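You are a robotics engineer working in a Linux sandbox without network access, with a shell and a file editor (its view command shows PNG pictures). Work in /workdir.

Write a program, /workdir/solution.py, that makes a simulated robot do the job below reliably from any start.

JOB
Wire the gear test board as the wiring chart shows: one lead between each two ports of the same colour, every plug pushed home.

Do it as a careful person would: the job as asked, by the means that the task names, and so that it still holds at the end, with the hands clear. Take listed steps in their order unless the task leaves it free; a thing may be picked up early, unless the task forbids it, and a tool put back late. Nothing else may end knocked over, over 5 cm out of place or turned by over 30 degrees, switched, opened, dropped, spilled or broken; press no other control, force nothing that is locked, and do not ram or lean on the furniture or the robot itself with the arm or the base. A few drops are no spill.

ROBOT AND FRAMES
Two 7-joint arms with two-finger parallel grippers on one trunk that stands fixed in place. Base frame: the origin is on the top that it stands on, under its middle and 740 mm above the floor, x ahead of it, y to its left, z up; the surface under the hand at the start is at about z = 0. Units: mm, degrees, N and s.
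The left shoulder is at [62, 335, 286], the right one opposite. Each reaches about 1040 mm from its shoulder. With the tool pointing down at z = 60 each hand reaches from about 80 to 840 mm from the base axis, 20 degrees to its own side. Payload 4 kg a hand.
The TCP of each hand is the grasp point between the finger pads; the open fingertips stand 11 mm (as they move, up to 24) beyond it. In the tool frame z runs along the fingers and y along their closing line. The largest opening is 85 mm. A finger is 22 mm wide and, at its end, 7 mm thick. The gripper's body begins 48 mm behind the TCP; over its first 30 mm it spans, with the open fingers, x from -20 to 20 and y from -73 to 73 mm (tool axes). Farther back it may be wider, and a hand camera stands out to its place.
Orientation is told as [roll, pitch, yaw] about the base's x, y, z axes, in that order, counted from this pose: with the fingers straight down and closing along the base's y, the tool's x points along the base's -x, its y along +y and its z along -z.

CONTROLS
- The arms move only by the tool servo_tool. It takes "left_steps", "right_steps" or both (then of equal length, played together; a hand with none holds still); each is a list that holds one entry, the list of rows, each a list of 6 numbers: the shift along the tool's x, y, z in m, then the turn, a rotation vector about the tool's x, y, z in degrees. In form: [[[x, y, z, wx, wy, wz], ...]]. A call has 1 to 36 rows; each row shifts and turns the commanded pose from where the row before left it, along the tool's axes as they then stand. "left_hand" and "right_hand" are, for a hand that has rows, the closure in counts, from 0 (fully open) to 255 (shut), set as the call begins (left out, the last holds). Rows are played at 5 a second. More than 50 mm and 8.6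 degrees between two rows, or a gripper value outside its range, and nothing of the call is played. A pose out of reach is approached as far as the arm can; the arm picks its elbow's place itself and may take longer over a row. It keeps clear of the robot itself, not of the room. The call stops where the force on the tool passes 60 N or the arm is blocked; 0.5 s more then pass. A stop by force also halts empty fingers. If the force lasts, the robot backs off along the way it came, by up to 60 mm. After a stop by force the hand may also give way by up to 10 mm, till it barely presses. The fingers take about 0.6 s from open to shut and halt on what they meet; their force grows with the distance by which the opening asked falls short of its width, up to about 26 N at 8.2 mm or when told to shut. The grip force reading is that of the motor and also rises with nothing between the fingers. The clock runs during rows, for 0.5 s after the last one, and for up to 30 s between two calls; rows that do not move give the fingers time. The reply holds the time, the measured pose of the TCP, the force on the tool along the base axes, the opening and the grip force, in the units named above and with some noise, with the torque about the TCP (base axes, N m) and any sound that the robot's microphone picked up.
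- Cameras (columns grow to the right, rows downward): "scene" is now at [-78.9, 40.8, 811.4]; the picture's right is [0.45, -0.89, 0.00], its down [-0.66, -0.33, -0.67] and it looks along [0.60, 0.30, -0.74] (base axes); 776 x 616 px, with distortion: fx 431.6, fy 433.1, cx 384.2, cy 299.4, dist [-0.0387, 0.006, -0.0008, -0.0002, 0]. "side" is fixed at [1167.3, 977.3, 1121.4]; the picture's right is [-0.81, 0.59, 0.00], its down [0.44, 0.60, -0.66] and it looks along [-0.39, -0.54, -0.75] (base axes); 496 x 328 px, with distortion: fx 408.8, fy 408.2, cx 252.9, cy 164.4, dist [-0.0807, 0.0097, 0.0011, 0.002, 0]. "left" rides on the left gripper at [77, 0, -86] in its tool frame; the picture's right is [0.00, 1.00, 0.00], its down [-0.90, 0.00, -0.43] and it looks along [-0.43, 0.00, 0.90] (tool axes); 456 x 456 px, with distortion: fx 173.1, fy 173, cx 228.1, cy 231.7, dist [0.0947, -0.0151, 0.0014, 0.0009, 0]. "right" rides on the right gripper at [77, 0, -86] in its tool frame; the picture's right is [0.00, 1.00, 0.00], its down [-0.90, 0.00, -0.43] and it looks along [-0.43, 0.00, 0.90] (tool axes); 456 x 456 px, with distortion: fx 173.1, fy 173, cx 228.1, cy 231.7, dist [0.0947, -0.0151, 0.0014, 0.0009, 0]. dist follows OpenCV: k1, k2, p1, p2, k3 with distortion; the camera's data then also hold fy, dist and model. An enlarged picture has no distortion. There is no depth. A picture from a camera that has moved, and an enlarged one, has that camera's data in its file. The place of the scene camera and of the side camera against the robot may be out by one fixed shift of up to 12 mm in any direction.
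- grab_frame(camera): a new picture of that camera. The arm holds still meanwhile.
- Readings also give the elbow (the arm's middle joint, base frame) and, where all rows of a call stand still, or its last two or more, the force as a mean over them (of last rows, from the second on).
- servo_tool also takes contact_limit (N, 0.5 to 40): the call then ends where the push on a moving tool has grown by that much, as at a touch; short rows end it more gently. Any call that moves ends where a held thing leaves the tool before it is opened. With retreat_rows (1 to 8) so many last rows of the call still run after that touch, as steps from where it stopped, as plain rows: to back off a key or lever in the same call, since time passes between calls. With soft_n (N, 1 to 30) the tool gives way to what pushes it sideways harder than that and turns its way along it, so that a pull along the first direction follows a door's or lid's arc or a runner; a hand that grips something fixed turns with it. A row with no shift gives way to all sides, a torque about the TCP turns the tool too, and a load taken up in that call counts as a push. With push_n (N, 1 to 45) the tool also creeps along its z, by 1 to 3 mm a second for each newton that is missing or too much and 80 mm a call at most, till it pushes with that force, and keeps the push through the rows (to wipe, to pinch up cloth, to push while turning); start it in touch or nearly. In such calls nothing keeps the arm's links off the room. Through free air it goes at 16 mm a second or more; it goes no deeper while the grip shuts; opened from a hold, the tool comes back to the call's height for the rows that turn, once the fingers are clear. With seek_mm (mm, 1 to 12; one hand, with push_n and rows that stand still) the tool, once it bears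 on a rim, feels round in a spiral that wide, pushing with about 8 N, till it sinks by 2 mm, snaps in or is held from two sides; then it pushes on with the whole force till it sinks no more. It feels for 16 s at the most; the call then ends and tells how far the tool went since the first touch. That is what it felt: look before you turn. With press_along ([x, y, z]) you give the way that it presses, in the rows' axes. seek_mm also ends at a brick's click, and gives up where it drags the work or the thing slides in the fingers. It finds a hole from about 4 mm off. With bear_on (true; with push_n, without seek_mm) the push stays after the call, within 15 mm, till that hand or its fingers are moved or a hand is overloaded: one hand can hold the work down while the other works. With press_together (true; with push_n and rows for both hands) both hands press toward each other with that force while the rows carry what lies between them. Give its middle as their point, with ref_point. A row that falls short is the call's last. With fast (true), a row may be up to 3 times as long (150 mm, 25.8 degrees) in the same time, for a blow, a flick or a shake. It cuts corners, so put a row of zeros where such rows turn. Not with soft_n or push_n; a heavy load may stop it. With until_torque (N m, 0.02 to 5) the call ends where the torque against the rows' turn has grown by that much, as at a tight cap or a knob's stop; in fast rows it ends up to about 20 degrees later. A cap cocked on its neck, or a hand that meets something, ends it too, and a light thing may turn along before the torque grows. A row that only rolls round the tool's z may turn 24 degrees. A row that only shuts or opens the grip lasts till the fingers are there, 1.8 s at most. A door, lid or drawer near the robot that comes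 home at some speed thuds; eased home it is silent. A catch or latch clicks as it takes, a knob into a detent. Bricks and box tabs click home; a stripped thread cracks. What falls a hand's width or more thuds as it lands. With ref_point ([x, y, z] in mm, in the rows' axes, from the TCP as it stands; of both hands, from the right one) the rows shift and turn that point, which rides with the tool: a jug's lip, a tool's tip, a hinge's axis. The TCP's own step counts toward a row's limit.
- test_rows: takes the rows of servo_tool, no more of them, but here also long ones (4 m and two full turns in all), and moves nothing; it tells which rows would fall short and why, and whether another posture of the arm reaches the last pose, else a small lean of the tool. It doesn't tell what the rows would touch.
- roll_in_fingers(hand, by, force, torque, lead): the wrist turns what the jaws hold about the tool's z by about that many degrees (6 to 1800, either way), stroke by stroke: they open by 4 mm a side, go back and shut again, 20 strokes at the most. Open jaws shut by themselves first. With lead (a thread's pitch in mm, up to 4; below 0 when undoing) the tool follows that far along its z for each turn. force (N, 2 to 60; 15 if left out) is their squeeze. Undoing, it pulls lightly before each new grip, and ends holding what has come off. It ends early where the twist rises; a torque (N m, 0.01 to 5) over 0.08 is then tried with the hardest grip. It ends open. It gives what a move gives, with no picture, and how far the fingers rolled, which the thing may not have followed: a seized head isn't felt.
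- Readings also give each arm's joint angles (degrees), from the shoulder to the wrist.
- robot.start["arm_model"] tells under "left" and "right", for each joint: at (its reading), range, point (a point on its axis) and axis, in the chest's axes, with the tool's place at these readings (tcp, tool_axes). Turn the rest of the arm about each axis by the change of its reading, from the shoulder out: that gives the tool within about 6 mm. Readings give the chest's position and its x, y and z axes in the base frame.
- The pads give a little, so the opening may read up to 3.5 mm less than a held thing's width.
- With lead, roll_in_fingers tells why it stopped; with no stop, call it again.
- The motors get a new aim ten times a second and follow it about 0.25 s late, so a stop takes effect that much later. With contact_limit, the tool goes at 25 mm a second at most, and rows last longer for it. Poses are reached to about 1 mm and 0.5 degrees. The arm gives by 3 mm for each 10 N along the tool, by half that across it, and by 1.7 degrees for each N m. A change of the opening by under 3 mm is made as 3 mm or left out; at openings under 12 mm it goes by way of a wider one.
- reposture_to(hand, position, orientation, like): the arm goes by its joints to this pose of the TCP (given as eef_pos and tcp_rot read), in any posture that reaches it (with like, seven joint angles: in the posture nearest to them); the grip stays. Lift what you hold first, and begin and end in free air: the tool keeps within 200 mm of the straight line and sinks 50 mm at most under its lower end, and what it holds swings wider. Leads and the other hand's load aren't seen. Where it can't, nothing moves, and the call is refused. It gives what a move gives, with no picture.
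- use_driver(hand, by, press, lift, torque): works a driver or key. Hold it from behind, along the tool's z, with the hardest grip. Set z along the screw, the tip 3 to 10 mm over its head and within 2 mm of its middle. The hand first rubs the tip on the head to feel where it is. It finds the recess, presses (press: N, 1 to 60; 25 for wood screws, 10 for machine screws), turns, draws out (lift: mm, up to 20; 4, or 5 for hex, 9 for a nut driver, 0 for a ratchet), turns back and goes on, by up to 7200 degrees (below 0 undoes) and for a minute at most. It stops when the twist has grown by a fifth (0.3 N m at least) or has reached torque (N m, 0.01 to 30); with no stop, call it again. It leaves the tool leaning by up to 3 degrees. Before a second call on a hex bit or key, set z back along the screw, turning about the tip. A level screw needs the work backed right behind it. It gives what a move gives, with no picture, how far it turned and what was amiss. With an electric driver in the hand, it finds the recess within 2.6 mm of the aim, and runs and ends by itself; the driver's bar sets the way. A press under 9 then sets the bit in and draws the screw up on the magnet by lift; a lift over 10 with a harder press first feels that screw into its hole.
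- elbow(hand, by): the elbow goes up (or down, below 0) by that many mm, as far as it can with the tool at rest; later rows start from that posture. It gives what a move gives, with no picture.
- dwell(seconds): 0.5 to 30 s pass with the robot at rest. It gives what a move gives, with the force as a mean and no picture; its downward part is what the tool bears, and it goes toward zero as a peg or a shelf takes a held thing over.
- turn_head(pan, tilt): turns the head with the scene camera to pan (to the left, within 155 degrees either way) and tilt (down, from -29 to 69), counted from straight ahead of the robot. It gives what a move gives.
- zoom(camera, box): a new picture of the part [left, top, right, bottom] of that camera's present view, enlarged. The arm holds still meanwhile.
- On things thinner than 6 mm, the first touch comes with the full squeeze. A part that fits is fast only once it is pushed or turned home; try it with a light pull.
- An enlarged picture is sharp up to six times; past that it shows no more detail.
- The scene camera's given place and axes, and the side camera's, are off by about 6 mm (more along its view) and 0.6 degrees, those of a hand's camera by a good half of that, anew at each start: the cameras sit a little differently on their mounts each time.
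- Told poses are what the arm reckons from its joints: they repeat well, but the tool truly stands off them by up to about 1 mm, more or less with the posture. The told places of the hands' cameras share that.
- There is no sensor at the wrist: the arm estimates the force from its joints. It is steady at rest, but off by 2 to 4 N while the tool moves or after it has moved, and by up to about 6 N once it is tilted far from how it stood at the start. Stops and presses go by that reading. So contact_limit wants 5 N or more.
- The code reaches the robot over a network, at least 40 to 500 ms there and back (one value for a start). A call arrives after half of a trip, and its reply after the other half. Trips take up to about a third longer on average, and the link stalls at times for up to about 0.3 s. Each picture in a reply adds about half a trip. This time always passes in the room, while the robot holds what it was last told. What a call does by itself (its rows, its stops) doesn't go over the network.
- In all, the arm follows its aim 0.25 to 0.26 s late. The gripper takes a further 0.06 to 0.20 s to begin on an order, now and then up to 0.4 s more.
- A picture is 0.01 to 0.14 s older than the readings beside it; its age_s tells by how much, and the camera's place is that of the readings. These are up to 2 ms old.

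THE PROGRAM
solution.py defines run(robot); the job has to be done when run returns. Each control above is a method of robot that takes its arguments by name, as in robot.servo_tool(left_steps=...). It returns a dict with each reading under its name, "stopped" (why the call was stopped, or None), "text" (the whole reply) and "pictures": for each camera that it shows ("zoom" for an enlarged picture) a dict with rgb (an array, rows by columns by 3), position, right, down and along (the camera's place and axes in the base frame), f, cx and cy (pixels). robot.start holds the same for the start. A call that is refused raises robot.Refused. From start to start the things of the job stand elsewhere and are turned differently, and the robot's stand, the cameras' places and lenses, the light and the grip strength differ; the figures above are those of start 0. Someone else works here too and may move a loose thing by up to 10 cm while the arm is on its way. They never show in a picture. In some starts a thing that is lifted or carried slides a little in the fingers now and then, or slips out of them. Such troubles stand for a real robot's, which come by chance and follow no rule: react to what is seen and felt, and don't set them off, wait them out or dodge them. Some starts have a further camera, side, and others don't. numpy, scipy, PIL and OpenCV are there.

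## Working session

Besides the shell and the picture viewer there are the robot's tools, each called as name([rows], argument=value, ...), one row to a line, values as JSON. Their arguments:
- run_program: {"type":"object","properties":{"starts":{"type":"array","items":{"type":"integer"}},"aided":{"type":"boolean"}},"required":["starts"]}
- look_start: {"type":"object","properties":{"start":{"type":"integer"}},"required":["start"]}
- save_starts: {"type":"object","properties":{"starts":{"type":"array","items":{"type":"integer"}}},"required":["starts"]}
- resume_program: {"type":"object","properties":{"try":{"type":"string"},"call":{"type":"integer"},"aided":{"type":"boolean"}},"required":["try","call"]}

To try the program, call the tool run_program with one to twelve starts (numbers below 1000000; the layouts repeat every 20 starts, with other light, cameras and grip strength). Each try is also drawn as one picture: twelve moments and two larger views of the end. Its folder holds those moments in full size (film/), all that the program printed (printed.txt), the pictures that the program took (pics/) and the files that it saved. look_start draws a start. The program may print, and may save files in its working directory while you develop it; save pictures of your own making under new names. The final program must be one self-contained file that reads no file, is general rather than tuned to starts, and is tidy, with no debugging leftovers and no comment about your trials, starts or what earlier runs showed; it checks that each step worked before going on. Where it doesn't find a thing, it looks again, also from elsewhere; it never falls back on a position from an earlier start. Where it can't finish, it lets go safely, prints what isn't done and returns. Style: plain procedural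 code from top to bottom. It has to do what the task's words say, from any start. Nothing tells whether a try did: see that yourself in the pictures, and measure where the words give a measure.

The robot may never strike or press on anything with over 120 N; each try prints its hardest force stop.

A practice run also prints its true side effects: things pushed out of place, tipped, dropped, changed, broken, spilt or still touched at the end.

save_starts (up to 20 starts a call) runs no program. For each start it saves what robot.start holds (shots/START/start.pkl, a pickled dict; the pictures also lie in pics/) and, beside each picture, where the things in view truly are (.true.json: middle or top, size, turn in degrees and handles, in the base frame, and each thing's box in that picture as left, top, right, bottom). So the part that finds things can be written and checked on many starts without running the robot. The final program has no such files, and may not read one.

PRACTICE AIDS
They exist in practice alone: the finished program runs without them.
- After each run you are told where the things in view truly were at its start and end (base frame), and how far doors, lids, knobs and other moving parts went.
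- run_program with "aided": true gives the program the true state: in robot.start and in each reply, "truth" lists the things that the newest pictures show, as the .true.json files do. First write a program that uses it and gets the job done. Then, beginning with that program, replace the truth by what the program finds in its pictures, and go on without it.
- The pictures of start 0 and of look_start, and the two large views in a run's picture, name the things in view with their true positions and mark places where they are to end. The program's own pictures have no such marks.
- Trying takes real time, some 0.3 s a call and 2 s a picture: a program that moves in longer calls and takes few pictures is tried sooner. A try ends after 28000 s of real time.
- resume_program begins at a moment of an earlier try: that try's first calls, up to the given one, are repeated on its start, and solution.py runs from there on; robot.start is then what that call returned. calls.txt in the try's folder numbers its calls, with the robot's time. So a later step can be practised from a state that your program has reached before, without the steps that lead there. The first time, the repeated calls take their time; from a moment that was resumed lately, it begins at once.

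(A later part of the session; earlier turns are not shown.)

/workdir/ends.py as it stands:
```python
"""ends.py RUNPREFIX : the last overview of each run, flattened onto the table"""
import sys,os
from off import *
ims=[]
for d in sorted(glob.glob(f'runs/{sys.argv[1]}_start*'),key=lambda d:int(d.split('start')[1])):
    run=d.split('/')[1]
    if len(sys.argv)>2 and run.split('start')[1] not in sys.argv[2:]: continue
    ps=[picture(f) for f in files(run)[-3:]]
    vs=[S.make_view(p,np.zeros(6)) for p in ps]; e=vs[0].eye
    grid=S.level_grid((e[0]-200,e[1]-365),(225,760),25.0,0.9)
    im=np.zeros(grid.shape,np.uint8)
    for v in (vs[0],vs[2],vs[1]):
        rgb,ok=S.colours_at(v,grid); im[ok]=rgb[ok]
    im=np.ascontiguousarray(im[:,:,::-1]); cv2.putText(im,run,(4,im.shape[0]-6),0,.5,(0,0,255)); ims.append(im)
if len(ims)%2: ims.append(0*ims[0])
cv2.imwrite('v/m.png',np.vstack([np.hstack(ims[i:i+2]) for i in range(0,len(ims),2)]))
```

```bash
cd /workdir && sed -n 860,1250p solution.py
```

```text
    crossings = [at for at in range(-33, 9) if blackness([at - 1, at, at + 1], np.arange(-5, 5.1)) > 0.55]
    draw = min(max(crossings) + 37, 48) if crossings else 30 * (out < 50)
    failed, grips = failures(job, plug), []
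    for station, opening in itertools.product((-15, -10, -5, 1, 3, 5, 7, 9, 11, 16, 22, 28), (21.5, 16.5, 27.0)):
        point = plug.place + station * heading(plug.yaw)
        room = finger_room(job, point, plug.yaw, opening, others)
        if room < 0.5 or not can_take(job, stance, point, plug.yaw):
            continue
        along = np.arange(station - FINGER_HALF - 1, station + FINGER_HALF + 1.1)
        inner, outer = opening / 2, opening / 2 + FINGER_THICKNESS
        over = blackness(along[(along > -11.5) & (along < 8.5)], np.arange(-4, 4.1))
        between = max(blackness(along, side * np.arange(6.5, inner + 0.6)) for side in (-1, 1))
        under = max(blackness(along, side * np.arange(inner + 1, outer + 1.1)) for side in (-1, 1))
        direct = stance.direct and 0 < station < 12 and not (aloft and between > 0.3)
        cost = (14 * over + (4 + 5 * aloft) * between + (1 + 4 * failed) * under + 0.4 * max(5 - room, 0)
                + 0.08 * abs(station - 5) + 0.06 * abs(opening - 21.5) + 0.012 * opening * abs(stance.roll)
                + 3 * (not direct) + 2 * failed + 4 * sum(np.linalg.norm(point - place) < 5 for place in job.bad_grips))
        grips.append(SimpleNamespace(cost=cost, stance=stance, point=point, yaw=plug.yaw, station=station, draw=draw,
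                                     opening=opening, direct=direct, beside=max(between, under) > 0.2 and station < 20))
    return grips


def cable_grips(job, plug, port):
    """The grips along a plug's cable, each with a cost for its distance from the plug and for what lies beside it."""
    clutter = np.argwhere(job.table.dark > 0.7) / job.table.scale + job.table.corner
    grips = []
    for k in range(9 if plug.hidden else 3, 34, 2):
        point, run_on = plug.cable[k], plug.cable[k + 2] - plug.cable[k - 2]
        yaw = np.degrees(np.arctan2(run_on[1], run_on[0]))
        stance = choose_stance(job, point, yaw, port)
        if stance and point[2] < 8 and finger_room(job, point, yaw, 16.5, job.plugs) > 1:
            offsets = clutter - slide_to_height(job.table.eye, point, PLUG_RADIUS)[:2]
            along, across = abs(offsets @ heading(yaw)[:2]), abs(offsets @ heading(yaw + 90)[:2])
            crossing = min(((along < 13) & (across > 4) & (across < 16)).sum() / 15, 1.0)
            cost = (CABLE_GRIP + 6 * crossing + k / 6 + abs(stance.lean) / 10 + abs(stance.roll) / 2 + stance.flip / 180
                    + 4 * sum(np.linalg.norm(point - place) < 10 for place in job.bad_grips))
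            grips.append(SimpleNamespace(cost=cost, stance=stance, point=point, yaw=yaw, draw=45, opening=16.5,
                                         station=PLUG_HALF + CABLE_STEP * k, direct=False, beside=False))
    return grips


def touch_table(job, hand, place, axes, opening=None):
    """Go down onto a pose till the fingers touch; gives how far above it that was."""
    above = np.append(place[:2], job.aim[hand][0][2])
    if move(job, hand, [(above, axes, 20), (place + 42 * UP, axes, 25)], opening=opening):
        move(job, hand, [(place + 6 * UP, axes, 5), (place - 4 * UP, axes, 1.3)], contact_limit=6)
    return measured_pose(job, hand)[0][2] - place[2]


def let_go(job, hand):
    set_fingers(job, hand, 18)
    place, axes = job.aim[hand]
    place = place - 12 * axes[:, 2]
    move(job, hand, [(place, axes, 12), (np.append(place[:2], max(place[2], LOOK_HEIGHT)), axes, 20)])


def take(job, grip):
    """Close the fingers on a part of a lead; gives the table's height there, or None where that failed."""
    hand, upright = grip.stance.hand, grip.stance.lean == grip.stance.roll == 0
    place, axes = grasp_pose(grip.stance, grip.point, grip.yaw)
    touch = touch_table(job, hand, place, axes, grip.opening)
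    floor = touch if abs(touch) < 1.2 and upright and not grip.beside else job.table_height[hand]
    job.table_height[hand] = floor
    if touch < floor + 4.2:
        # Cables that lie beside the plug are to pass under the fingertips.
        rise = 0.3 if grip.station > 20 or not upright else 3.2 if grip.beside else 1.1
        move(job, hand, [(place + max(touch + 0.3, floor + rise) * UP, axes, 5)])
        set_fingers(job, hand, 0)
        width = job.reading[hand + "_opening"]
        if 9.5 < width < 12.2 or (not grip.direct and 0.6 < width < 16):
            return floor
    job.bad_grips.append(grip.point)
    let_go(job, hand)
    return None


def draw_out(job, grip):
    """Draw the held part back along the table, so that its plug comes out from under what lies over it."""
    place, axes = job.aim[grip.stance.hand]
    ways = [length * heading(grip.yaw) for length in range(grip.draw, 0, -12)]
    way = next((way for way in ways if can_take(job, grip.stance, grip.point + way, grip.yaw)), None)
    if way is not None:
        move(job, grip.stance.hand, [(place + 2 * UP, axes, 2), (place + 3 * UP + way, axes, 5)], contact_limit=9)


def carry(job, hand, place, axes):
    """Carry a held plug over the other leads to above a pose; gives up where it is caught or lost."""
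    here, here_axes = job.aim[hand]
    above = np.append(place[:2], CARRY_HEIGHT)
    leave, arrive = (np.append(point[:2], CARRY_HEIGHT) + max(55 - board_coordinates(job, point)[0], 0) * job.board.out
                     for point in (here, place))
    return move(job, hand, [(leave, here_axes, 12), (arrive, axes, 12), (above, axes, 12)], contact_limit=9)


def unwound_yaw(job, grip, plug, port):
    """The held part's yaw, counted so that turning it back to zero leaves the cable without a coil."""
    if plug.cable is None or abs(grip.yaw) < 120:
        return grip.yaw
    steps = np.diff(plug.cable[max(int((grip.station - PLUG_HALF) / CABLE_STEP), 0):], axis=0)
    headings = np.unwrap(np.arctan2(steps[:, 1], steps[:, 0]))
    way = plug.mate.yaw + 180 * np.sign(job.partner[port] - port) - np.degrees(headings[-1] - headings[0])
    return grip.yaw if grip.yaw * way > 0 or abs(way) < 90 else grip.yaw + 360 * np.sign(way)


def free_spot(job, grip, plug, port):
    """The pose that lays the held plug on a clear place from which a hand can take it straight to the port."""
    table, stance = job.table, grip.stance
    clutter = ((table.dark > 0.6) | (table.white > 0.6)).astype(np.uint8)
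    own = plug_line(plug) if plug.cable is None else np.vstack([plug_line(plug), plug.cable[:25]])
    cv2.polylines(clutter, [np.rint((own[:, :2] - table.corner)[:, ::-1]).astype(np.int32)], False, 0, 15)
    room = cv2.distanceTransform(1 - clutter, cv2.DIST_L2, 3)
    yaw = wrap(np.clip(wrap(grip.yaw + stance.flip) - unwound_yaw(job, grip, plug, port), -120, 120) - stance.flip)
    mate_along, side = board_coordinates(job, plug.mate.place)[1], np.sign(port - job.partner[port])
    options = []
    for out, along in itertools.product(range(60, 150, 10), PORT_SPACING[port] + np.arange(-150, 151, 10)):
        spot = board_point(job, out, along, PLUG_RADIUS)
        cramped = max(30 - read_map(table, room, plug_points(spot, yaw, [-15, 0, 15], [0])).min(), 0)
        # A plug that is laid past its mate coils the cable; one laid far from it stretches the cable.
        cost = ((cramped / 6) ** 2 + abs(along - PORT_SPACING[port]) / 50 + np.linalg.norm(spot - plug.place) / 60
                + min(max(50 - side * (along - mate_along), 0) / 8, 8)
                + max(np.linalg.norm(spot - plug.mate.place) - 170, 0) / 10
                + 3 * sum(np.linalg.norm(spot - place) < 25 for bad_port, place in job.bad_spots if bad_port == port))
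        if -60 < along < 710:
            options.append((cost, out, along))
    takers = [SimpleNamespace(hand=hand, flip=0, roll=0, lean=0) for hand in HANDS if port_margin(job, hand, port) > 0]
    for _, out, along in sorted(options):
        spot = board_point(job, out, along, PLUG_RADIUS)
        point = spot + min(grip.station, 60) * heading(yaw)
        if any(can_take(job, taker, spot + 15 * heading(yaw), yaw) for taker in takers):
            for lean in (stance.lean, stance.lean / 2, stance.lean / 4):
                layer = SimpleNamespace(hand=stance.hand, flip=stance.flip, roll=0, lean=lean)
                if can_take(job, layer, point, yaw):
                    return grasp_pose(layer, point, yaw)
    nearer = grip.point + 0.3 * (board_point(job, 90, 330, 0) - grip.point)
    return grasp_pose(stance, nearer if can_take(job, stance, nearer, grip.yaw) else grip.point, grip.yaw)


def put_down(job, grip, plug, port):
    """Lay the held plug down on a free spot; gives the plug as it should lie now."""
    hand = grip.stance.hand
    job.bad_spots.append((port, plug.place))
    place, axes = free_spot(job, grip, plug, port)
    if not carry(job, hand, place, axes):
        here, axes = job.aim[hand]
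        place = np.append(here[:2], place[2])
    if hand_is_clear(job, place, axes):
        touch_table(job, hand, place, axes)
    let_go(job, hand)
    yaw = tool_angles(axes)[0] - grip.stance.flip
    middle = place + FINGERTIP * axes[:, 2] - min(grip.station, 60) * heading(yaw)
    laid = make_plug(np.append(middle[:2], PLUG_RADIUS), yaw)
    laid.mate = plug.mate
    if port in job.tails:
        job.tails[port] = laid
    return laid


# ---------------------------------------------------------------- plugging in

def steepest(profile, places, near, reach):
    """Where a brightness profile rises most steeply, within reach of a place, and how steeply."""
    slope = np.gradient(cv2.GaussianBlur(profile[None], (0, 0), 2.5)[0]) * (abs(places - near) < reach)
    return places[slope.argmax()], slope.max()


def held_plug(view, tcp, axes, middle):
    """The held plug's middle in the tool's axes and how far its pin dips; None where it has slid or is gone."""
    back, side, down = axes.T
    centre, steps = tcp + axes @ middle, np.arange(-24, 24, 0.1)

    def brightness(points):
        return np.log(colours_at(view, points)[0].mean(0)[:, 2] + 30)

    strip = centre + np.linspace(-1.2, 1.2, 7)[:, None, None] * side + steps[:, None] * back
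    rear, rear_slope = steepest(-brightness(strip - 3.8 * down), steps, BARREL_HALF, 7)
    front, front_slope = steepest(brightness(strip - 5.0 * down), steps, -BARREL_HALF, 7)
    across = brightness(centre + (front + np.linspace(1, 2.5, 7))[:, None, None] * back + steps[:, None] * side)
    flanks = steepest(across, steps, -PLUG_RADIUS, 1.5)[0], steepest(-across, steps, PLUG_RADIUS, 1.5)[0]
    aside = np.mean(flanks) if abs(np.ptp(flanks) - 2 * PLUG_RADIUS) < 0.9 else 0.0
    # A plug that its cable held up by the boot looks short to the slanting camera; its front lay on the table.
    dip = (2 * BARREL_HALF + 0.65 - rear + front) / 0.275
    nose = front + 0.65 + 0.087 * dip
    if min(rear_slope, front_slope) < 0.04 or not -4 < dip < 20 or abs(nose + BARREL_HALF - 0.08 * dip) > 3.5:
        return None
    dip = dip if dip > 2.5 else 0.0
    return middle + [nose + BARREL_HALF, aside, -BARREL_HALF * np.sin(np.radians(dip))], dip


def find_hole(view, board, port):
    """How far the middle of a port's hole, found by its bright rim, lies from where it is reckoned to be."""
    angles = np.linspace(0, 2 * np.pi, 36, endpoint=False)
    unit = np.stack([np.cos(angles), np.sin(angles)], -1)
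    face = np.array([board.along, UP])
    shifts = np.stack(np.meshgrid(*[np.arange(-2.5, 2.51, 0.1)] * 2), -1).reshape(-1, 1, 2)
    inside, rim = (colours_at(view, board.ports[port] + (shifts + radius * unit) @ face)[0].min(-1)
                   for radius in (2.85, 3.45))
    score = np.percentile(np.log((rim + 20) / (inside + 20)), 30, axis=1)
    return shifts[score.argmax(), 0] @ face * (score.max() > 0.3)


def bear(job, hand, place, axes, point, push, lead):
    """Aim so many mm toward the board from a pose, and allow for what else the arm gives as it pushes so at a point."""
    out = job.board.out
    shift, turn = arm_give(job, hand, point, -push * out)
    aim = place + shift - 0.1 * push * UP - (lead + shift @ out) * out
    return move(job, hand, [(aim, Rotation.from_rotvec(turn).as_matrix() @ axes, 10)], loaded=True)


def push_home(job, hand, home, axes, middle, seated=False):
    """Push in small steps to the pose at which the plug is home, then ease off: "home", "jammed" or "short"."""
    out, along, snaps = job.board.out, job.board.along, job.snaps
    rest = np.array(job.reading[hand + "_wrist_force"], float)
    aimed = depth = (measured_pose(job, hand)[0] - home) @ out
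    push, first_touch, jammed = 0.0, None, False
    wiggle, sway, trim, twist = 0, np.zeros(3), np.zeros(3), np.zeros(3)
    for _ in range(40):
        snapped = job.snaps > snaps
        if not snapped and (wiggle or push > FIRM_PUSH):
            # A plug that binds in the hole goes in as its boot is led round through the straight line.
            wiggle += 1
            sway = 0.9 * np.cos(wiggle * np.pi / 6) * along - 4 * np.sin(wiggle * np.pi / 6) * UP
        aimed -= 0.6 if wiggle and not snapped else 4 if depth > 14 else 2.5 if push > 3 or depth < 8 else 1.8
        if not bear(job, hand, home + sway + trim, Rotation.from_rotvec(twist).as_matrix() @ axes,
                    home + depth * out + axes @ middle, push + 2 * (depth < 14), -aimed):
            break
        place, pushed_axes = measured_pose(job, hand)
        before, depth = depth, (place - home) @ out
        push = max((job.reading[hand + "_wrist_force"] - rest) @ out, 0)
        if push > 5:
            astray, allowed = place - home - sway - depth * out, np.array([0, 0.5, 0.2])
            trim = np.clip(trim - 0.7 * (astray - np.clip(astray, -allowed, allowed)), -3, 3)
            twist -= 0.3 * Rotation.from_matrix(pushed_axes @ axes.T).as_rotvec()
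        if first_touch is None and push > 3:
            first_touch = depth, push
        stuck = first_touch and push > first_touch[1] + 11 and first_touch[0] - depth < 0.06 * (push - first_touch[1])
        jammed = (depth > 7.3 and (stuck or push > 22)) or (depth > 11.5 and push > 9)
        jammed = jammed and -middle[0] < BARREL_HALF + 5
        bottomed = push > 23 or (push > 16 and before - depth < 0.4)
        pressed_home = push > FIRM_PUSH - 2 if seated else snapped and bottomed
        # The plug may slide in the fingers only till they come near the board.
        slid_through = depth < -np.clip(-middle[0], 3, 5)
        if jammed or pressed_home or slid_through or wiggle > 12 or depth - aimed > 32:
            break
    move(job, hand, [(measured_pose(job, hand)[0], axes, 6)], loaded=True)
    return "home" if job.snaps > snaps else "jammed" if jammed else "short"


def seat_of(job, hand, port):
    """Where the middle of a plug is when it is home, as this hand reckons."""
    board = job.board_for[hand]
    return np.append(board.ports[port, :2], PORT_HEIGHT + job.table_height[hand]) + (BARREL_HALF + SEAT_GAP) * board.out


def insert(job, hand, middle, port):
    """Take the held plug to a port and push it in; tells whether the plug has left the hand."""
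    board, seat = job.board_for[hand], seat_of(job, hand, port)
    axes = port_axes(board, port)
    ready = seat - axes @ middle + 17.5 * board.out
    if not (carry(job, hand, ready, axes) and move(job, hand, [(ready, axes, 8), (ready, axes, 8)], contact_limit=9)):
        return False
    tcp, held_axes = measured_pose(job, hand)
    view = view_of(job, hand, tcp + held_axes @ middle - 8 * board.out, 38)
    lie = held_plug(view, tcp, held_axes, middle)
    if lie is None or port_margin(job, hand, port, lie[1]) < 0:
        return False
    middle, axes = lie[0], port_axes(board, port, lie[1])
    # The picture tells the hole's place well only across the fingers.
    home = seat - axes @ middle + find_hole(view, board, port) @ axes[:, 1] * axes[:, 1]
    if lie[1]:
        move(job, hand, [(home + 17.5 * board.out, axes, 4)] * 2)
    outcome = push_home(job, hand, home, axes, middle)
    if outcome == "jammed":
        move(job, hand, [(home + 22 * board.out, axes, 5)])
        return False
    let_go(job, hand)
    (job.seated if outcome == "home" else job.unseated).add(port)
    return True


def check_port(job, hand, port):
    """Look at a port from close by; gives how far its plug stands out, or None where it is empty."""
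    board = job.board_for[hand]
    for out in (35, 50):
        go_to(job, hand, board_point(job, out, PORT_SPACING[port], LOOK_HEIGHT), tool_axes(board.yaw), opening=45)
        gap = standing_out(view_of(job, hand, board.ports[port] + 20 * board.out, 45), board, port)
        if gap is not None:
            return gap
    return None


def grip_in_port(job, hand, place, axes):
    """Come down round a plug that hangs in a port and close the fingers; gives their opening."""
    if (go_to(job, hand, place - 75 * axes[:, 2], axes, opening=18)
            and move(job, hand, [(place - 25 * axes[:, 2], axes, 20)])
            and move(job, hand, [(place, axes, 5)], contact_limit=6)):
        set_fingers(job, hand, 0)
    return job.reading[hand + "_opening"]


def press_in(job, hand, port, gap):
    """Push a plug in a port home from behind its barrel, where the fingers cannot slide; tells whether it snapped."""
    axes = port_axes(job.board_for[hand], port)
    middle = np.array([-BARREL_HALF - FINGER_HALF, 0, FINGERTIP - 7])
    home = seat_of(job, hand, port) - axes @ middle
    held = grip_in_port(job, hand, home + (gap + 3) * job.board.out, axes) < 12.2
    if port in job.seated:
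        home = measured_pose(job, hand)[0] - gap * job.board.out
    snapped = held and push_home(job, hand, home, axes, middle, port in job.seated) == "home"
    let_go(job, hand)
    return snapped


def unplug(job, hand, port, gap):
    """Pull a plug out of its port and lay it down on the table; tells whether it came."""
    out, axes = job.board.out, port_axes(job.board_for[hand], port)
    station = 8
    middle = np.array([-station, 0, FINGERTIP - 4.5])
    centre = seat_of(job, hand, port) + gap * out
    place = centre - axes @ middle
    held = 9.5 < grip_in_port(job, hand, place, axes) < 12.2
    rest = np.array(job.reading[hand + "_wrist_force"], float)
    lead = pull = drawn = 0.0
    while held and drawn < 24 and lead - drawn < 24:
        lead += 3
        held = bear(job, hand, place, axes, centre, -pull, -lead) and job.reading[hand + "_opening"] > 9.5
        pull, drawn = (rest - job.reading[hand + "_wrist_force"]) @ out, (measured_pose(job, hand)[0] - place) @ out
    move(job, hand, [(measured_pose(job, hand)[0], axes, 6)], loaded=True)
    if not held or drawn < 24:
        let_go(job, hand)
        return False
    plug = make_plug(np.append((centre + drawn * out)[:2], PLUG_RADIUS), job.board.yaw)
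    plug.mate = job.mates[port]
    stance = SimpleNamespace(hand=hand, flip=0, roll=0, lean=0)
    grip = SimpleNamespace(stance=stance, point=plug.place + station * out, yaw=plug.yaw, station=station)
    put_down(job, grip, plug, port)
    return True


def mend_port(job, port):
    """Look closely at a doubtful port; a plug that hangs in it is pushed home, or else pulled out to begin anew."""
    hand = handier(job, port)
    gap = check_port(job, hand, port)
    if gap is not None and gap < 3 and port in job.seated:
        return
    job.seated.discard(port)
    job.unseated.discard(port)
    job.mends[port] += 1
    if gap is None:
        return
    if press_in(job, hand, port, max(gap, 1)):
        job.seated.add(port)
    elif not unplug(job, hand, port, max(gap, 1) + 1):
        job.unseated.add(port)


def wire(job, plug, port):
    """Bring a plug from the table into a port, laying it down in between where needed; tells whether it got there."""
    tolerance = 7, 15
    for _ in range(3):
        stance, grips = choose_stance(job, plug.place + 6 * heading(plug.yaw), plug.yaw, port), []
        if stance and not plug.hidden:
            table, near = close_look(job, stance, plug.place, plug.yaw)
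            seen = [other for other in near if same_plug(other, plug, *tolerance)]
            if len(seen) == 1:
                seen[0].cable, seen[0].mate, plug = plug.cable, plug.mate, seen[0]
                grips = plug_grips(job, stance, table, plug, [other for other in near if other is not plug])
            elif failures(job, plug) < 2:
                return False
        if plug.cable is not None and all(grip.cost > CABLE_GRIP for grip in grips):
            grips += cable_grips(job, plug, port)
        if not grips:
            return False
        grip = min(grips, key=lambda grip: grip.cost)
        hand, by_cable = grip.stance.hand, grip.stance is not stance
        if by_cable and not go_to(job, hand, *grasp_pose(grip.stance, grip.point, grip.yaw, LOOK_HEIGHT - FINGERTIP)):
            return False
        floor = take(job, grip)
        if floor is None:
            return False
        tcp, axes = measured_pose(job, hand)
        job.mates[port] = plug.mate
        draw_out(job, grip)
        if grip.direct and insert(job, hand, (plug.place + floor * UP - tcp) @ axes * [1, 0, 1], port):
            return True
        plug, tolerance = put_down(job, grip, plug, port), (12, 35)
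        if by_cable:
            break
    return False


# ---------------------------------------------------------------- the job
```

```bash
cd /workdir && grep -n -A3 "pairs = sorted(tuple(sorted(pair))" src/d_survey.py | cut -c1-150
```

```text
24:    pairs = sorted(tuple(sorted(pair)) for pair in cheapest_pairing(cost, range(len(tints)))[1])
25-    log("pairs", pairs, [round(cost[p], 2) for p in pairs], "next", np.sort(cost, 1)[:, 2].min().round(2))  #DBG
26-    return pairs
27-
```

```bash
cd /workdir && sed -i '25,26d' src/d_survey.py && sed -i '24s/    pairs = sorted(/    return sorted(/' src/d_survey.py && sed -n 15,28p src/d_survey.py && python build.py final && python - <<'E'
import ast
t=ast.parse(open('solution.py').read())
# unused top-level names and unused locals
names={n.id for n in ast.walk(t) if isinstance(n,ast.Name) and isinstance(n.ctx,ast.Load)}
for n in t.body:
    if isinstance(n,ast.FunctionDef):
        if n.name not in names and n.name!='run': print('unused fn',n.name)
        st={x.id for x in ast.walk(n) if isinstance(x,ast.Name) and isinstance(x.ctx,ast.Store)}|{a.arg for a in n.args.args}
        ld={x.id for x in ast.walk(n) if isinstance(x,ast.Name) and isinstance(x.ctx,ast.Load)}
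        if st-ld-{'_'}: print(n.name,st-ld-{'_'})
    elif isinstance(n,ast.Assign):
        for x in ast.walk(n.targets[0]):
            if isinstance(x,ast.Name) and x.id not in names: print('unused',x.id)
import builtins
defined={x.id for x in ast.walk(t) if isinstance(x,ast.Name) and isinstance(x.ctx,ast.Store)}|{n.name for n in ast.walk(t) if isinstance(n,ast.FunctionDef)}|{a.arg for a in ast.walk(t) if isinstance(a,ast.arg)}|{(a.asname or a.name) for a in ast.walk(t) if isinstance(a,ast.alias)}|set(dir(builtins))
print('undefined',names-defined)
E
rm -rf src_030; cp -r src src_030; md5sum solution.py
```

```text
def pair_ports(job, views):
    """The pairs of ports whose rings have the same colour."""
    across = np.array([-8.5, -7.5, -6.5, 6.5, 7.5, 8.5])[None, :, None] * job.board.along
    tints = []
    for centre in job.board.ports:
        colour = np.log(np.median(colours_at(clearest_view(views, centre), centre + across)[0][0], 0) + 25)
        tints.append(colour - colour.mean())
    cost = np.linalg.norm(np.array(tints)[:, None] - tints, axis=-1)
    return sorted(tuple(sorted(pair)) for pair in cheapest_pairing(cost, range(len(tints)))[1])


def standing_out(view, board, port):
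    """How far a plug in a port stands out beyond its seat, or None where the port is empty."""
1335 lines
undefined {'refusal'}
43d0a675a1fb2a30700bd131eec2a66b  solution.py
```

run_program(starts=[120,121,122,123,124,125,126,128,129,134,135,139])

```text
start 120: the program ran to its end; ended at 743 s after 504 calls; force stops 0; side effects: none; picture: runs/030_start120/film.png
truly, at the start (base frame, mm): gear lead middle [735.0, -34.0, 2.0]; white plug middle [643.0, -52.0, 6.0], turned 89.0 degrees; white plug middle [643.0, -13.0, 6.0], turned 89.0 degrees; gear lead middle [691.0, 133.0, 2.0]; white plug middle [622.0, 67.0, 6.0], turned 122.0 degrees; white plug middle [603.0, 101.0, 6.0], turned 122.0 degrees; gear lead middle [738.0, 180.0, 3.0]; white plug middle [645.0, 166.0, 6.0], turned 89.0 degrees; white plug middle [646.0, 204.0, 5.0], turned 86.0 degrees; gear lead middle [691.0, 272.0, 2.0]; white plug middle [598.0, 257.0, 6.0], turned 88.0 degrees; white plug middle [599.0, 295.0, 6.0], turned 88.0 degrees; gear lead middle [745.0, 365.0, 2.0]; white plug middle [656.0, 333.0, 6.0], turned 98.0 degrees; white plug middle [651.0, 370.0, 6.0], turned 98.0 degrees; gear lead middle [773.0, 441.0, 2.0]
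truly, at the end (base frame, mm): gear lead middle [654.0, 2.0, 16.0]; white plug middle [563.0, -27.0, 30.0], turned 90.0 degrees; white plug middle [563.0, 28.0, 30.0], turned 90.0 degrees; gear lead middle [654.0, 82.0, 16.0]; white plug middle [563.0, 60.0, 30.0], turned 90.0 degrees; white plug middle [563.0, 115.0, 30.0], turned 90.0 degrees; gear lead middle [653.0, 189.0, 15.0]; white plug middle [563.0, 147.0, 30.0], turned 90.0 degrees; white plug middle [563.0, 234.0, 30.0], turned 90.0 degrees; gear lead middle [652.0, 235.0, 16.0]; white plug middle [563.0, 179.0, 30.0], turned 90.0 degrees; white plug middle [563.0, 289.0, 30.0], turned 90.0 degrees; gear lead middle [648.0, 390.0, 19.0]; white plug middle [563.0, 321.0, 30.0], turned 90.0 degrees; white plug middle [563.0, 463.0, 30.0], turned 90.0 degrees; gear lead middle [654.0, 404.0, 15.0]
All leads are wired and pushed home.

start 121: the program ran to its end; ended at 726 s after 511 calls; force stops 0; side effects: none; picture: runs/030_start121/film.png
truly, at the start (base frame, mm): gear lead middle [714.0, -216.0, 2.0]; white plug middle [628.0, -176.0, 6.0], turned 54.0 degrees; white plug middle [651.0, -146.0, 6.0], turned 54.0 degrees; gear lead middle [748.0, -48.0, 2.0]; white plug middle [655.0, -64.0, 6.0], turned 88.0 degrees; white plug middle [656.0, -26.0, 6.0], turned 88.0 degrees; gear lead middle [672.0, 5.0, 2.0]; white plug middle [581.0, -17.0, 6.0], turned 91.0 degrees; white plug middle [580.0, 21.0, 6.0], turned 91.0 degrees; gear lead middle [634.0, 124.0, 2.0]; white plug middle [542.0, 112.0, 6.0], turned 89.0 degrees; white plug middle [542.0, 151.0, 6.0], turned 89.0 degrees; gear lead middle [723.0, 164.0, 2.0]; white plug middle [629.0, 150.0, 6.0],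 turned 86.0 degrees; white plug middle [632.0, 189.0, 6.0], turned 86.0 degrees; gear lead middle [679.0, 233.0, 2.0]
truly, at the end (base frame, mm): gear lead middle [604.0, -148.0, 16.0]; white plug middle [513.0, -177.0, 30.0], turned 90.0 degrees; white plug middle [513.0, -122.0, 30.0], turned 90.0 degrees; gear lead middle [604.0, -64.0, 16.0]; white plug middle [513.0, -90.0, 30.0], turned 90.0 degrees; white plug middle [513.0, -35.0, 30.0], turned 90.0 degrees; gear lead middle [603.0, 41.0, 15.0]; white plug middle [513.0, -3.0, 30.0], turned 90.0 degrees; white plug middle [513.0, 84.0, 30.0], turned 90.0 degrees; gear lead middle [602.0, 80.0, 17.0]; white plug middle [513.0, 29.0, 30.0], turned 90.0 degrees; white plug middle [513.0, 139.0, 30.0], turned 90.0 degrees; gear lead middle [599.0, 243.0, 19.0]; white plug middle [513.0, 171.0, 30.0], turned 90.0 degrees; white plug middle [513.0, 313.0, 30.0], turned 90.0 degrees; gear lead middle [604.0, 253.0, 15.0]
All leads are wired and pushed home.

start 122: the program ran to its end; ended at 750 s after 522 calls; force stops 0; side effects: none; picture: runs/030_start122/film.png
truly, at the start (base frame, mm): gear lead middle [752.0, -48.0, 2.0]; white plug middle [659.0, -37.0, 6.0], turned 72.0 degrees; white plug middle [671.0, -1.0, 6.0], turned 72.0 degrees; gear lead middle [748.0, 87.0, 2.0]; white plug middle [655.0, 71.0, 6.0], turned 88.0 degrees; white plug middle [656.0, 109.0, 6.0], turned 88.0 degrees; gear lead middle [766.0, 144.0, 2.0]; white plug middle [672.0, 148.0, 6.0], turned 76.0 degrees; white plug middle [682.0, 185.0, 6.0], turned 76.0 degrees; gear lead middle [734.0, 249.0, 2.0]; white plug middle [640.0, 239.0, 6.0], turned 84.0 degrees; white plug middle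 [644.0, 277.0, 6.0], turned 84.0 degrees; gear lead middle [780.0, 364.0, 2.0]; white plug middle [689.0, 339.0, 6.0], turned 94.0 degrees; white plug middle [687.0, 376.0, 6.0], turned 94.0 degrees; gear lead middle [713.0, 398.0, 4.0]
truly, at the end (base frame, mm): gear lead middle [654.0, 2.0, 16.0]; white plug middle [563.0, -27.0, 30.0], turned 90.0 degrees; white plug middle [563.0, 28.0, 30.0], turned 90.0 degrees; gear lead middle [654.0, 87.0, 16.0]; white plug middle [563.0, 60.0, 30.0], turned 90.0 degrees; white plug middle [563.0, 115.0, 30.0], turned 90.0 degrees; gear lead middle [653.0, 190.0, 14.0]; white plug middle [563.0, 147.0, 30.0], turned 90.0 degrees; white plug middle [563.0, 234.0, 30.0], turned 90.0 degrees; gear lead middle [652.0, 234.0, 16.0]; white plug middle [563.0, 179.0, 30.0], turned 90.0 degrees; white plug middle [563.0, 289.0, 30.0], turned 90.0 degrees; gear lead middle [649.0, 391.0, 18.0]; white plug middle [563.0, 321.0, 30.0], turned 90.0 degrees; white plug middle [564.0, 463.0, 29.0], turned 90.0 degrees; gear lead middle [653.0, 415.0, 15.0]
All leads are wired and pushed home.

start 123: the program ran to its end; ended at 893 s after 643 calls; force stops 0; side effects: none; picture: runs/030_start123/film.png
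truly, at the start (base frame, mm): gear lead middle [822.0, 22.0, 2.0]; white plug middle [731.0, -3.0, 6.0], turned 93.0 degrees; white plug middle [729.0, 35.0, 6.0], turned 93.0 degrees; gear lead middle [807.0, 112.0, 2.0]; white plug middle [722.0, 71.0, 6.0], turned 104.0 degrees; white plug middle [713.0, 108.0, 6.0], turned 104.0 degrees; gear lead middle [804.0, 173.0, 2.0]; white plug middle [711.0, 163.0, 6.0], turned 84.0 degrees; white plug middle [714.0, 201.0, 6.0], turned 84.0 degrees; gear lead middle [788.0, 243.0, 2.0]; white plug middle [694.0, 246.0, 6.0], turned 76.0 degrees; white plug middle [703.0, 283.0, 6.0], turned 77.0 degrees; gear lead middle [665.0, 267.0, 3.0]; white plug middle [601.0, 217.0, 6.0], turned 62.0 degrees; white plug middle [618.0, 251.0, 6.0], turned 62.0 degrees; gear lead middle [799.0, 427.0, 3.0]
truly, at the end (base frame, mm): gear lead middle [654.0, -1.0, 16.0]; white plug middle [563.0, -27.0, 30.0], turned 90.0 degrees; white plug middle [563.0, 28.0, 30.0], turned 90.0 degrees; gear lead middle [601.0, 60.0, 28.0]; white plug middle [563.0, 60.0, 30.0], turned 90.0 degrees; white plug middle [563.0, 115.0, 30.0], turned 90.0 degrees; gear lead middle [653.0, 190.0, 15.0]; white plug middle [563.0, 147.0, 30.0], turned 90.0 degrees; white plug middle [563.0, 234.0, 30.0], turned 90.0 degrees; gear lead middle [652.0, 235.0, 16.0]; white plug middle [563.0, 179.0, 30.0], turned 90.0 degrees; white plug middle [563.0, 289.0, 30.0], turned 90.0 degrees; gear lead middle [625.0, 415.0, 22.0]; white plug middle [563.0, 321.0, 30.0], turned 90.0 degrees; white plug middle [563.0, 463.0, 30.0], turned 90.0 degrees; gear lead middle [622.0, 446.0, 27.0]
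All leads are wired and pushed home.

start 124: the program ran to its end; ended at 739 s after 536 calls; force stops 0; side effects: none; picture: runs/030_start124/film.png
truly, at the start (base frame, mm): gear lead middle [778.0, -34.0, 2.0]; white plug middle [685.0, -50.0, 6.0], turned 88.0 degrees; white plug middle [686.0, -12.0, 6.0], turned 88.0 degrees; gear lead middle [709.0, 15.0, 2.0]; white plug middle [613.0, 28.0, 6.0], turned 59.0 degrees; white plug middle [633.0, 60.0, 6.0], turned 59.0 degrees; gear lead middle [763.0, 245.0, 2.0]; white plug middle [674.0, 213.0, 6.0], turned 98.0 degrees; white plug middle [669.0, 251.0, 6.0], turned 98.0 degrees; gear lead middle [689.0, 174.0, 2.0]; white plug middle [595.0, 183.0, 6.0], turned 73.0 degrees; white plug middle [606.0, 219.0, 6.0], turned 73.0 degrees; gear lead middle [661.0, 291.0, 2.0]; white plug middle [570.0, 269.0, 6.0], turned 92.0 degrees; white plug middle [568.0, 307.0, 6.0], turned 92.0 degrees; gear lead middle [719.0, 342.0, 2.0]
truly, at the end (base frame, mm): gear lead middle [604.0, -51.0, 16.0]; white plug middle [513.0, -77.0, 30.0], turned 90.0 degrees; white plug middle [513.0, -22.0, 30.0], turned 90.0 degrees; gear lead middle [602.0, 53.0, 16.0]; white plug middle [513.0, 10.0, 30.0], turned 91.0 degrees; white plug middle [513.0, 65.0, 30.0], turned 91.0 degrees; gear lead middle [602.0, 183.0, 16.0]; white plug middle [513.0, 129.0, 30.0], turned 90.0 degrees; white plug middle [513.0, 239.0, 30.0], turned 90.0 degrees; gear lead middle [603.0, 140.0, 15.0]; white plug middle [513.0, 97.0, 30.0], turned 90.0 degrees; white plug middle [513.0, 184.0, 30.0], turned 90.0 degrees; gear lead middle [599.0, 341.0, 17.0]; white plug middle [513.0, 271.0, 30.0], turned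 90.0 degrees; white plug middle [513.0, 413.0, 30.0], turned 90.0 degrees; gear lead middle [601.0, 350.0, 12.0]
All leads are wired and pushed home.

start 125: the program ran to its end; ended at 717 s after 516 calls; force stops 0; side effects: none; picture: runs/030_start125/film.png
truly, at the start (base frame, mm): gear lead middle [747.0, 25.0, 4.0]; white plug middle [664.0, -26.0, 5.0], turned 113.0 degrees; white plug middle [657.0, 9.0, 5.0], turned 108.0 degrees; gear lead middle [751.0, 78.0, 3.0]; white plug middle [666.0, 53.0, 5.0], turned 93.0 degrees; white plug middle [651.0, 87.0, 6.0], turned 95.0 degrees; gear lead middle [758.0, 193.0, 2.0]; white plug middle [678.0, 143.0, 6.0], turned 110.0 degrees; white plug middle [665.0, 179.0, 6.0], turned 110.0 degrees; gear lead middle [763.0, 255.0, 2.0]; white plug middle [671.0, 234.0, 6.0], turned 91.0 degrees; white plug middle [670.0, 272.0, 6.0], turned 91.0 degrees; gear lead middle [670.0, 291.0, 2.0]; white plug middle [596.0, 231.0, 6.0], turned 92.0 degrees; white plug middle [595.0, 269.0, 6.0], turned 92.0 degrees; gear lead middle [692.0, 441.0, 2.0]
truly, at the end (base frame, mm): gear lead middle [652.0, 15.0, 17.0]; white plug middle [563.0, -27.0, 30.0], turned 90.0 degrees; white plug middle [563.0, 28.0, 30.0], turned 90.0 degrees; gear lead middle [653.0, 78.0, 16.0]; white plug middle [563.0, 60.0, 30.0], turned 90.0 degrees; white plug middle [563.0, 115.0, 30.0], turned 90.0 degrees; gear lead middle [653.0, 192.0, 16.0]; white plug middle [563.0, 147.0, 30.0], turned 90.0 degrees; white plug middle [563.0, 234.0, 30.0], turned 90.0 degrees; gear lead middle [652.0, 233.0, 15.0]; white plug middle [563.0, 179.0, 30.0], turned 90.0 degrees; white plug middle [563.0, 289.0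, 30.0], turned 90.0 degrees; gear lead middle [643.0, 404.0, 19.0]; white plug middle [563.0, 321.0, 30.0], turned 90.0 degrees; white plug middle [563.0, 463.0, 30.0], turned 90.0 degrees; gear lead middle [654.0, 404.0, 15.0]
All leads are wired and pushed home.

start 126: the program ran to its end; ended at 756 s after 533 calls; force stops 0; side effects: none; picture: runs/030_start126/film.png
truly, at the start (base frame, mm): gear lead middle [700.0, -68.0, 2.0]; white plug middle [635.0, -136.0, 6.0], turned 124.0 degrees; white plug middle [613.0, -104.0, 6.0], turned 124.0 degrees; gear lead middle [808.0, -19.0, 2.0]; white plug middle [718.0, -45.0, 6.0], turned 94.0 degrees; white plug middle [715.0, -6.0, 6.0], turned 93.0 degrees; gear lead middle [714.0, 36.0, 2.0]; white plug middle [620.0, 51.0, 6.0], turned 70.0 degrees; white plug middle [634.0, 86.0, 6.0], turned 70.0 degrees; gear lead middle [761.0, 149.0, 2.0]; white plug middle [667.0, 146.0, 6.0], turned 80.0 degrees; white plug middle [674.0, 184.0, 6.0], turned 80.0 degrees; gear lead middle [701.0, 232.0, 2.0]; white plug middle [607.0, 238.0, 6.0], turned 74.0 degrees; white plug middle [617.0, 275.0, 6.0], turned 74.0 degrees; gear lead middle [797.0, 313.0, 2.0]
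truly, at the end (base frame, mm): gear lead middle [654.0, -99.0, 16.0]; white plug middle [563.0, -127.0, 30.0], turned 90.0 degrees; white plug middle [563.0, -72.0, 30.0], turned 90.0 degrees; gear lead middle [653.0, -5.0, 15.0]; white plug middle [563.0, -40.0, 30.0], turned 90.0 degrees; white plug middle [563.0, 15.0, 30.0], turned 90.0 degrees; gear lead middle [652.0, 91.0, 14.0]; white plug middle [563.0, 47.0, 30.0], turned 90.0 degrees; white plug middle [563.0, 134.0, 30.0], turned 90.0 degrees; gear lead middle [652.0, 135.0, 17.0]; white plug middle [563.0, 79.0, 30.0], turned 90.0 degrees; white plug middle [563.0, 189.0, 30.0], turned 90.0 degrees; gear lead middle [648.0, 292.0, 19.0]; white plug middle [563.0, 221.0, 30.0], turned 90.0 degrees; white plug middle [564.0, 363.0, 29.0], turned 90.0 degrees; gear lead middle [654.0, 304.0, 15.0]
All leads are wired and pushed home.

start 128: the program ran to its end; ended at 1003 s after 589 calls; force stops 0; side effects: none; picture: runs/030_start128/film.png
truly, at the start (base frame, mm): gear lead middle [790.0, -2.0, 2.0]; white plug middle [701.0, -35.0, 6.0], turned 99.0 degrees; white plug middle [696.0, 3.0, 6.0], turned 99.0 degrees; gear lead middle [845.0, 193.0, 1.0]; white plug middle [752.0, 177.0, 6.0], turned 88.0 degrees; white plug middle [754.0, 215.0, 6.0], turned 87.0 degrees; gear lead middle [752.0, 131.0, 2.0]; white plug middle [657.0, 129.0, 6.0], turned 79.0 degrees; white plug middle [664.0, 167.0, 6.0], turned 79.0 degrees; gear lead middle [769.0, 296.0, 4.0]; white plug middle [694.0, 243.0, 5.0], turned 112.0 degrees; white plug middle [688.0, 253.0, 6.0], turned 114.0 degrees; gear lead middle [726.0, 304.0, 10.0]; white plug middle [793.0, 221.0, 6.0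], turned -103.0 degrees; white plug middle [621.0, 373.0, 5.0], turned 65.0 degrees; gear lead middle [734.0, 425.0, 2.0]
truly, at the end (base frame, mm): gear lead middle [654.0, 1.0, 16.0]; white plug middle [563.0, -27.0, 30.0], turned 90.0 degrees; white plug middle [563.0, 28.0, 30.0], turned 90.0 degrees; gear lead middle [653.0, 189.0, 16.0]; white plug middle [563.0, 147.0, 30.0], turned 90.0 degrees; white plug middle [563.0, 234.0, 30.0], turned 90.0 degrees; gear lead middle [654.0, 86.0, 16.0]; white plug middle [563.0, 60.0, 30.0], turned 90.0 degrees; white plug middle [563.0, 115.0, 30.0], turned 90.0 degrees; gear lead middle [634.0, 266.0, 17.0]; white plug middle [563.0, 179.0, 30.0], turned 90.0 degrees; white plug middle [563.0, 289.0, 30.0], turned 91.0 degrees; gear lead middle [633.0, 381.0, 21.0]; white plug middle [563.0, 376.0, 30.0], turned 90.0 degrees; white plug middle [563.0, 431.0, 30.0], turned 89.0 degrees; gear lead middle [644.0, 381.0, 17.0]
All leads are wired and pushed home.

start 129: the program ran to its end; ended at 819 s after 557 calls; force stops 0; side effects: none; picture: runs/030_start129/film.png
truly, at the start (base frame, mm): gear lead middle [760.0, -128.0, 2.0]; white plug middle [667.0, -137.0, 6.0], turned 84.0 degrees; white plug middle [671.0, -99.0, 6.0], turned 84.0 degrees; gear lead middle [713.0, 6.0, 2.0]; white plug middle [637.0, -35.0, 6.0], turned 123.0 degrees; white plug middle [617.0, -3.0, 6.0], turned 123.0 degrees; gear lead middle [775.0, 48.0, 2.0]; white plug middle [682.0, 34.0, 6.0], turned 87.0 degrees; white plug middle [684.0, 72.0, 6.0], turned 87.0 degrees; gear lead middle [739.0, 143.0, 2.0]; white plug middle [649.0, 118.0, 6.0], turned 94.0 degrees; white plug middle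 [646.0, 156.0, 6.0], turned 94.0 degrees; gear lead middle [695.0, 217.0, 2.0]; white plug middle [602.0, 206.0, 6.0], turned 85.0 degrees; white plug middle [605.0, 244.0, 6.0], turned 85.0 degrees; gear lead middle [754.0, 336.0, 3.0]
truly, at the end (base frame, mm): gear lead middle [654.0, -98.0, 15.0]; white plug middle [563.0, -127.0, 30.0], turned 90.0 degrees; white plug middle [563.0, -72.0, 30.0], turned 90.0 degrees; gear lead middle [649.0, -36.0, 19.0]; white plug middle [563.0, -40.0, 30.0], turned 90.0 degrees; white plug middle [563.0, 15.0, 30.0], turned 90.0 degrees; gear lead middle [641.0, 124.0, 28.0]; white plug middle [563.0, 79.0, 30.0], turned 90.0 degrees; white plug middle [563.0, 189.0, 30.0], turned 90.0 degrees; gear lead middle [652.0, 97.0, 16.0]; white plug middle [563.0, 47.0, 30.0], turned 90.0 degrees; white plug middle [563.0, 134.0, 30.0], turned 90.0 degrees; gear lead middle [648.0, 289.0, 17.0]; white plug middle [563.0, 221.0, 30.0], turned 90.0 degrees; white plug middle [563.0, 363.0, 30.0], turned 90.0 degrees; gear lead middle [650.0, 290.0, 20.0]
All leads are wired and pushed home.

start 134: the program ran to its end; ended at 977 s after 545 calls; force stops 0; side effects: none; picture: runs/030_start134/film.png
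truly, at the start (base frame, mm): gear lead middle [699.0, -148.0, 2.0]; white plug middle [605.0, -148.0, 6.0], turned 78.0 degrees; white plug middle [613.0, -111.0, 6.0], turned 78.0 degrees; gear lead middle [650.0, -11.0, 2.0]; white plug middle [556.0, -18.0, 6.0], turned 83.0 degrees; white plug middle [561.0, 20.0, 6.0], turned 83.0 degrees; gear lead middle [699.0, 75.0, 2.0]; white plug middle [605.0, 63.0, 6.0], turned 85.0 degrees; white plug middle [608.0, 101.0, 6.0], turned 85.0 degrees; gear lead middle [646.0, 154.0, 2.0]; white plug middle [553.0, 139.0, 6.0], turned 88.0 degrees; white plug middle [555.0, 177.0, 6.0], turned 88.0 degrees; gear lead middle [677.0, 226.0, 2.0]; white plug middle [582.0, 222.0, 6.0], turned 81.0 degrees; white plug middle [589.0, 260.0, 6.0], turned 81.0 degrees; gear lead middle [688.0, 335.0, 2.0]
truly, at the end (base frame, mm): gear lead middle [604.0, -98.0, 16.0]; white plug middle [513.0, -127.0, 30.0], turned 90.0 degrees; white plug middle [513.0, -72.0, 30.0], turned 90.0 degrees; gear lead middle [604.0, -13.0, 16.0]; white plug middle [513.0, -40.0, 30.0], turned 90.0 degrees; white plug middle [513.0, 15.0, 30.0], turned 90.0 degrees; gear lead middle [596.0, 79.0, 16.0]; white plug middle [513.0, 47.0, 30.0], turned 90.0 degrees; white plug middle [513.0, 134.0, 30.0], turned 90.0 degrees; gear lead middle [602.0, 131.0, 16.0]; white plug middle [513.0, 79.0, 30.0], turned 90.0 degrees; white plug middle [513.0, 189.0, 30.0], turned 90.0 degrees; gear lead middle [599.0, 292.0, 18.0]; white plug middle [513.0, 221.0, 30.0], turned 90.0 degrees; white plug middle [513.0, 363.0, 30.0], turned 90.0 degrees; gear lead middle [603.0, 301.0, 14.0]
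All leads are wired and pushed home.

start 135: the program ran to its end; ended at 823 s after 524 calls; force stops 0; side effects: none; picture: runs/030_start135/film.png
truly, at the start (base frame, mm): gear lead middle [836.0, -64.0, 2.0]; white plug middle [756.0, -113.0, 6.0], turned 109.0 degrees; white plug middle [743.0, -77.0, 6.0], turned 109.0 degrees; gear lead middle [776.0, -20.0, 2.0]; white plug middle [682.0, -30.0, 6.0], turned 87.0 degrees; white plug middle [686.0, 7.0, 6.0], turned 84.0 degrees; gear lead middle [684.0, -67.0, 10.0]; white plug middle [605.0, -32.0, 5.0], turned -107.0 degrees; white plug middle [615.0, -3.0, 6.0], turned -138.0 degrees; gear lead middle [724.0, 193.0, 4.0]; white plug middle [645.0, 137.0, 5.0], turned 116.0 degrees; white plug middle [634.0, 174.0, 5.0], turned 113.0 degrees; gear lead middle [727.0, 250.0, 3.0]; white plug middle [637.0, 242.0, 5.0], turned 83.0 degrees; white plug middle [634.0, 280.0, 6.0], turned 83.0 degrees; gear lead middle [752.0, 377.0, 2.0]
truly, at the end (base frame, mm): gear lead middle [654.0, -101.0, 16.0]; white plug middle [563.0, -127.0, 30.0], turned 90.0 degrees; white plug middle [563.0, -72.0, 30.0], turned 90.0 degrees; gear lead middle [653.0, 92.0, 16.0]; white plug middle [563.0, 47.0, 30.0], turned 90.0 degrees; white plug middle [563.0, 134.0, 30.0], turned 90.0 degrees; gear lead middle [649.0, -10.0, 20.0]; white plug middle [563.0, -40.0, 30.0], turned -90.0 degrees; white plug middle [563.0, 15.0, 30.0], turned -90.0 degrees; gear lead middle [640.0, 163.0, 18.0]; white plug middle [563.0, 79.0, 30.0], turned 90.0 degrees; white plug middle [563.0, 189.0, 30.0], turned 90.0 degrees; gear lead middle [642.0, 272.0, 15.0]; white plug middle [563.0, 276.0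, 30.0], turned 89.0 degrees; white plug middle [563.0, 331.0, 30.0], turned 90.0 degrees; gear lead middle [648.0, 292.0, 16.0]
All leads are wired and pushed home.

start 139: the program ran to its end; ended at 924 s after 627 calls; force stops 0; side effects: none; picture: runs/030_start139/film.png
truly, at the start (base frame, mm): gear lead middle [802.0, -126.0, 3.0]; white plug middle [711.0, -100.0, 6.0], turned 62.0 degrees; white plug middle [730.0, -65.0, 6.0], turned 64.0 degrees; gear lead middle [730.0, -66.0, 2.0]; white plug middle [641.0, -32.0, 6.0], turned 56.0 degrees; white plug middle [662.0, 0.0, 6.0], turned 56.0 degrees; gear lead middle [769.0, 49.0, 2.0]; white plug middle [675.0, 43.0, 6.0], turned 82.0 degrees; white plug middle [680.0, 80.0, 6.0], turned 82.0 degrees; gear lead middle [724.0, 103.0, 2.0]; white plug middle [629.0, 121.0, 6.0], turned 58.0 degrees; white plug middle [650.0, 153.0, 6.0], turned 58.0 degrees; gear lead middle [715.0, 283.0, 2.0]; white plug middle [643.0, 222.0, 6.0], turned 118.0 degrees; white plug middle [625.0, 256.0, 6.0], turned 118.0 degrees; gear lead middle [713.0, 328.0, 4.0]
truly, at the end (base frame, mm): gear lead middle [654.0, -103.0, 16.0]; white plug middle [563.0, -127.0, 30.0], turned 90.0 degrees; white plug middle [563.0, -72.0, 30.0], turned 90.0 degrees; gear lead middle [654.0, -17.0, 16.0]; white plug middle [563.0, -40.0, 30.0], turned 90.0 degrees; white plug middle [563.0, 15.0, 30.0], turned 89.0 degrees; gear lead middle [652.0, 129.0, 17.0]; white plug middle [563.0, 79.0, 30.0], turned 90.0 degrees; white plug middle [563.0, 189.0, 30.0], turned 90.0 degrees; gear lead middle [650.0, 107.0, 16.0]; white plug middle [563.0, 47.0, 30.0], turned 90.0 degrees; white plug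 middle [563.0, 134.0, 30.0], turned 90.0 degrees; gear lead middle [649.0, 291.0, 17.0]; white plug middle [563.0, 221.0, 30.0], turned 90.0 degrees; white plug middle [563.0, 363.0, 30.0], turned 90.0 degrees; gear lead middle [653.0, 302.0, 12.0]
All leads are wired and pushed home.
```

```bash
cd /workdir && python ends.py 030 120 121 122 123 124 125 && cp v/m.png v/m1.png && python ends.py 030 126 128 129 134 135 139 && cp v/m.png v/m2.png; python -c "
import cv2;print(cv2.imread('v/m1.png').shape)"; ls runs/030_start123 ; cat off.py
```

```text
(609, 1368, 3)
calls.txt
film
film.png
pics
printed.txt
solution.py
"""offline helpers: views of a run, with the run's calibration"""
import glob,json,re,numpy as np,cv2,importlib.util,subprocess
def sol():
    t=''.join(open(f).read() for f in sorted(glob.glob('/workdir/src/[a-y]_*.py')))
    import types; m=types.ModuleType('s'); exec(t,m.__dict__); m.log=lambda *a:None
    for n in ('log_survey','log_close','log_take','log_held','log_move'): setattr(m,n,m.log)
    return m
S=sol()
def calib(run):
    o={}
    for l in open(f'/workdir/runs/{run}/log.txt'):
        if l.startswith('calib'):
            v=np.array(re.findall(r'\[([^\]]*)\]',l)[1].split(),float); o[l.split()[1]]=(v[:6],S.make_board(*v[6:]))
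    return o
def files(run): return sorted(glob.glob(f'/workdir/runs/{run}/pics/*_zoom.png'),key=lambda f:int(f.split('/')[-1].split('_')[0]))
def picture(f):
    p=json.load(open(f[:-4]+'.json')); p['rgb']=cv2.imread(f)[:,:,::-1]; return p
def view(run,n,hand='left'): return S.make_view(picture(files(run)[n-1]),calib(run)[hand][0])
```

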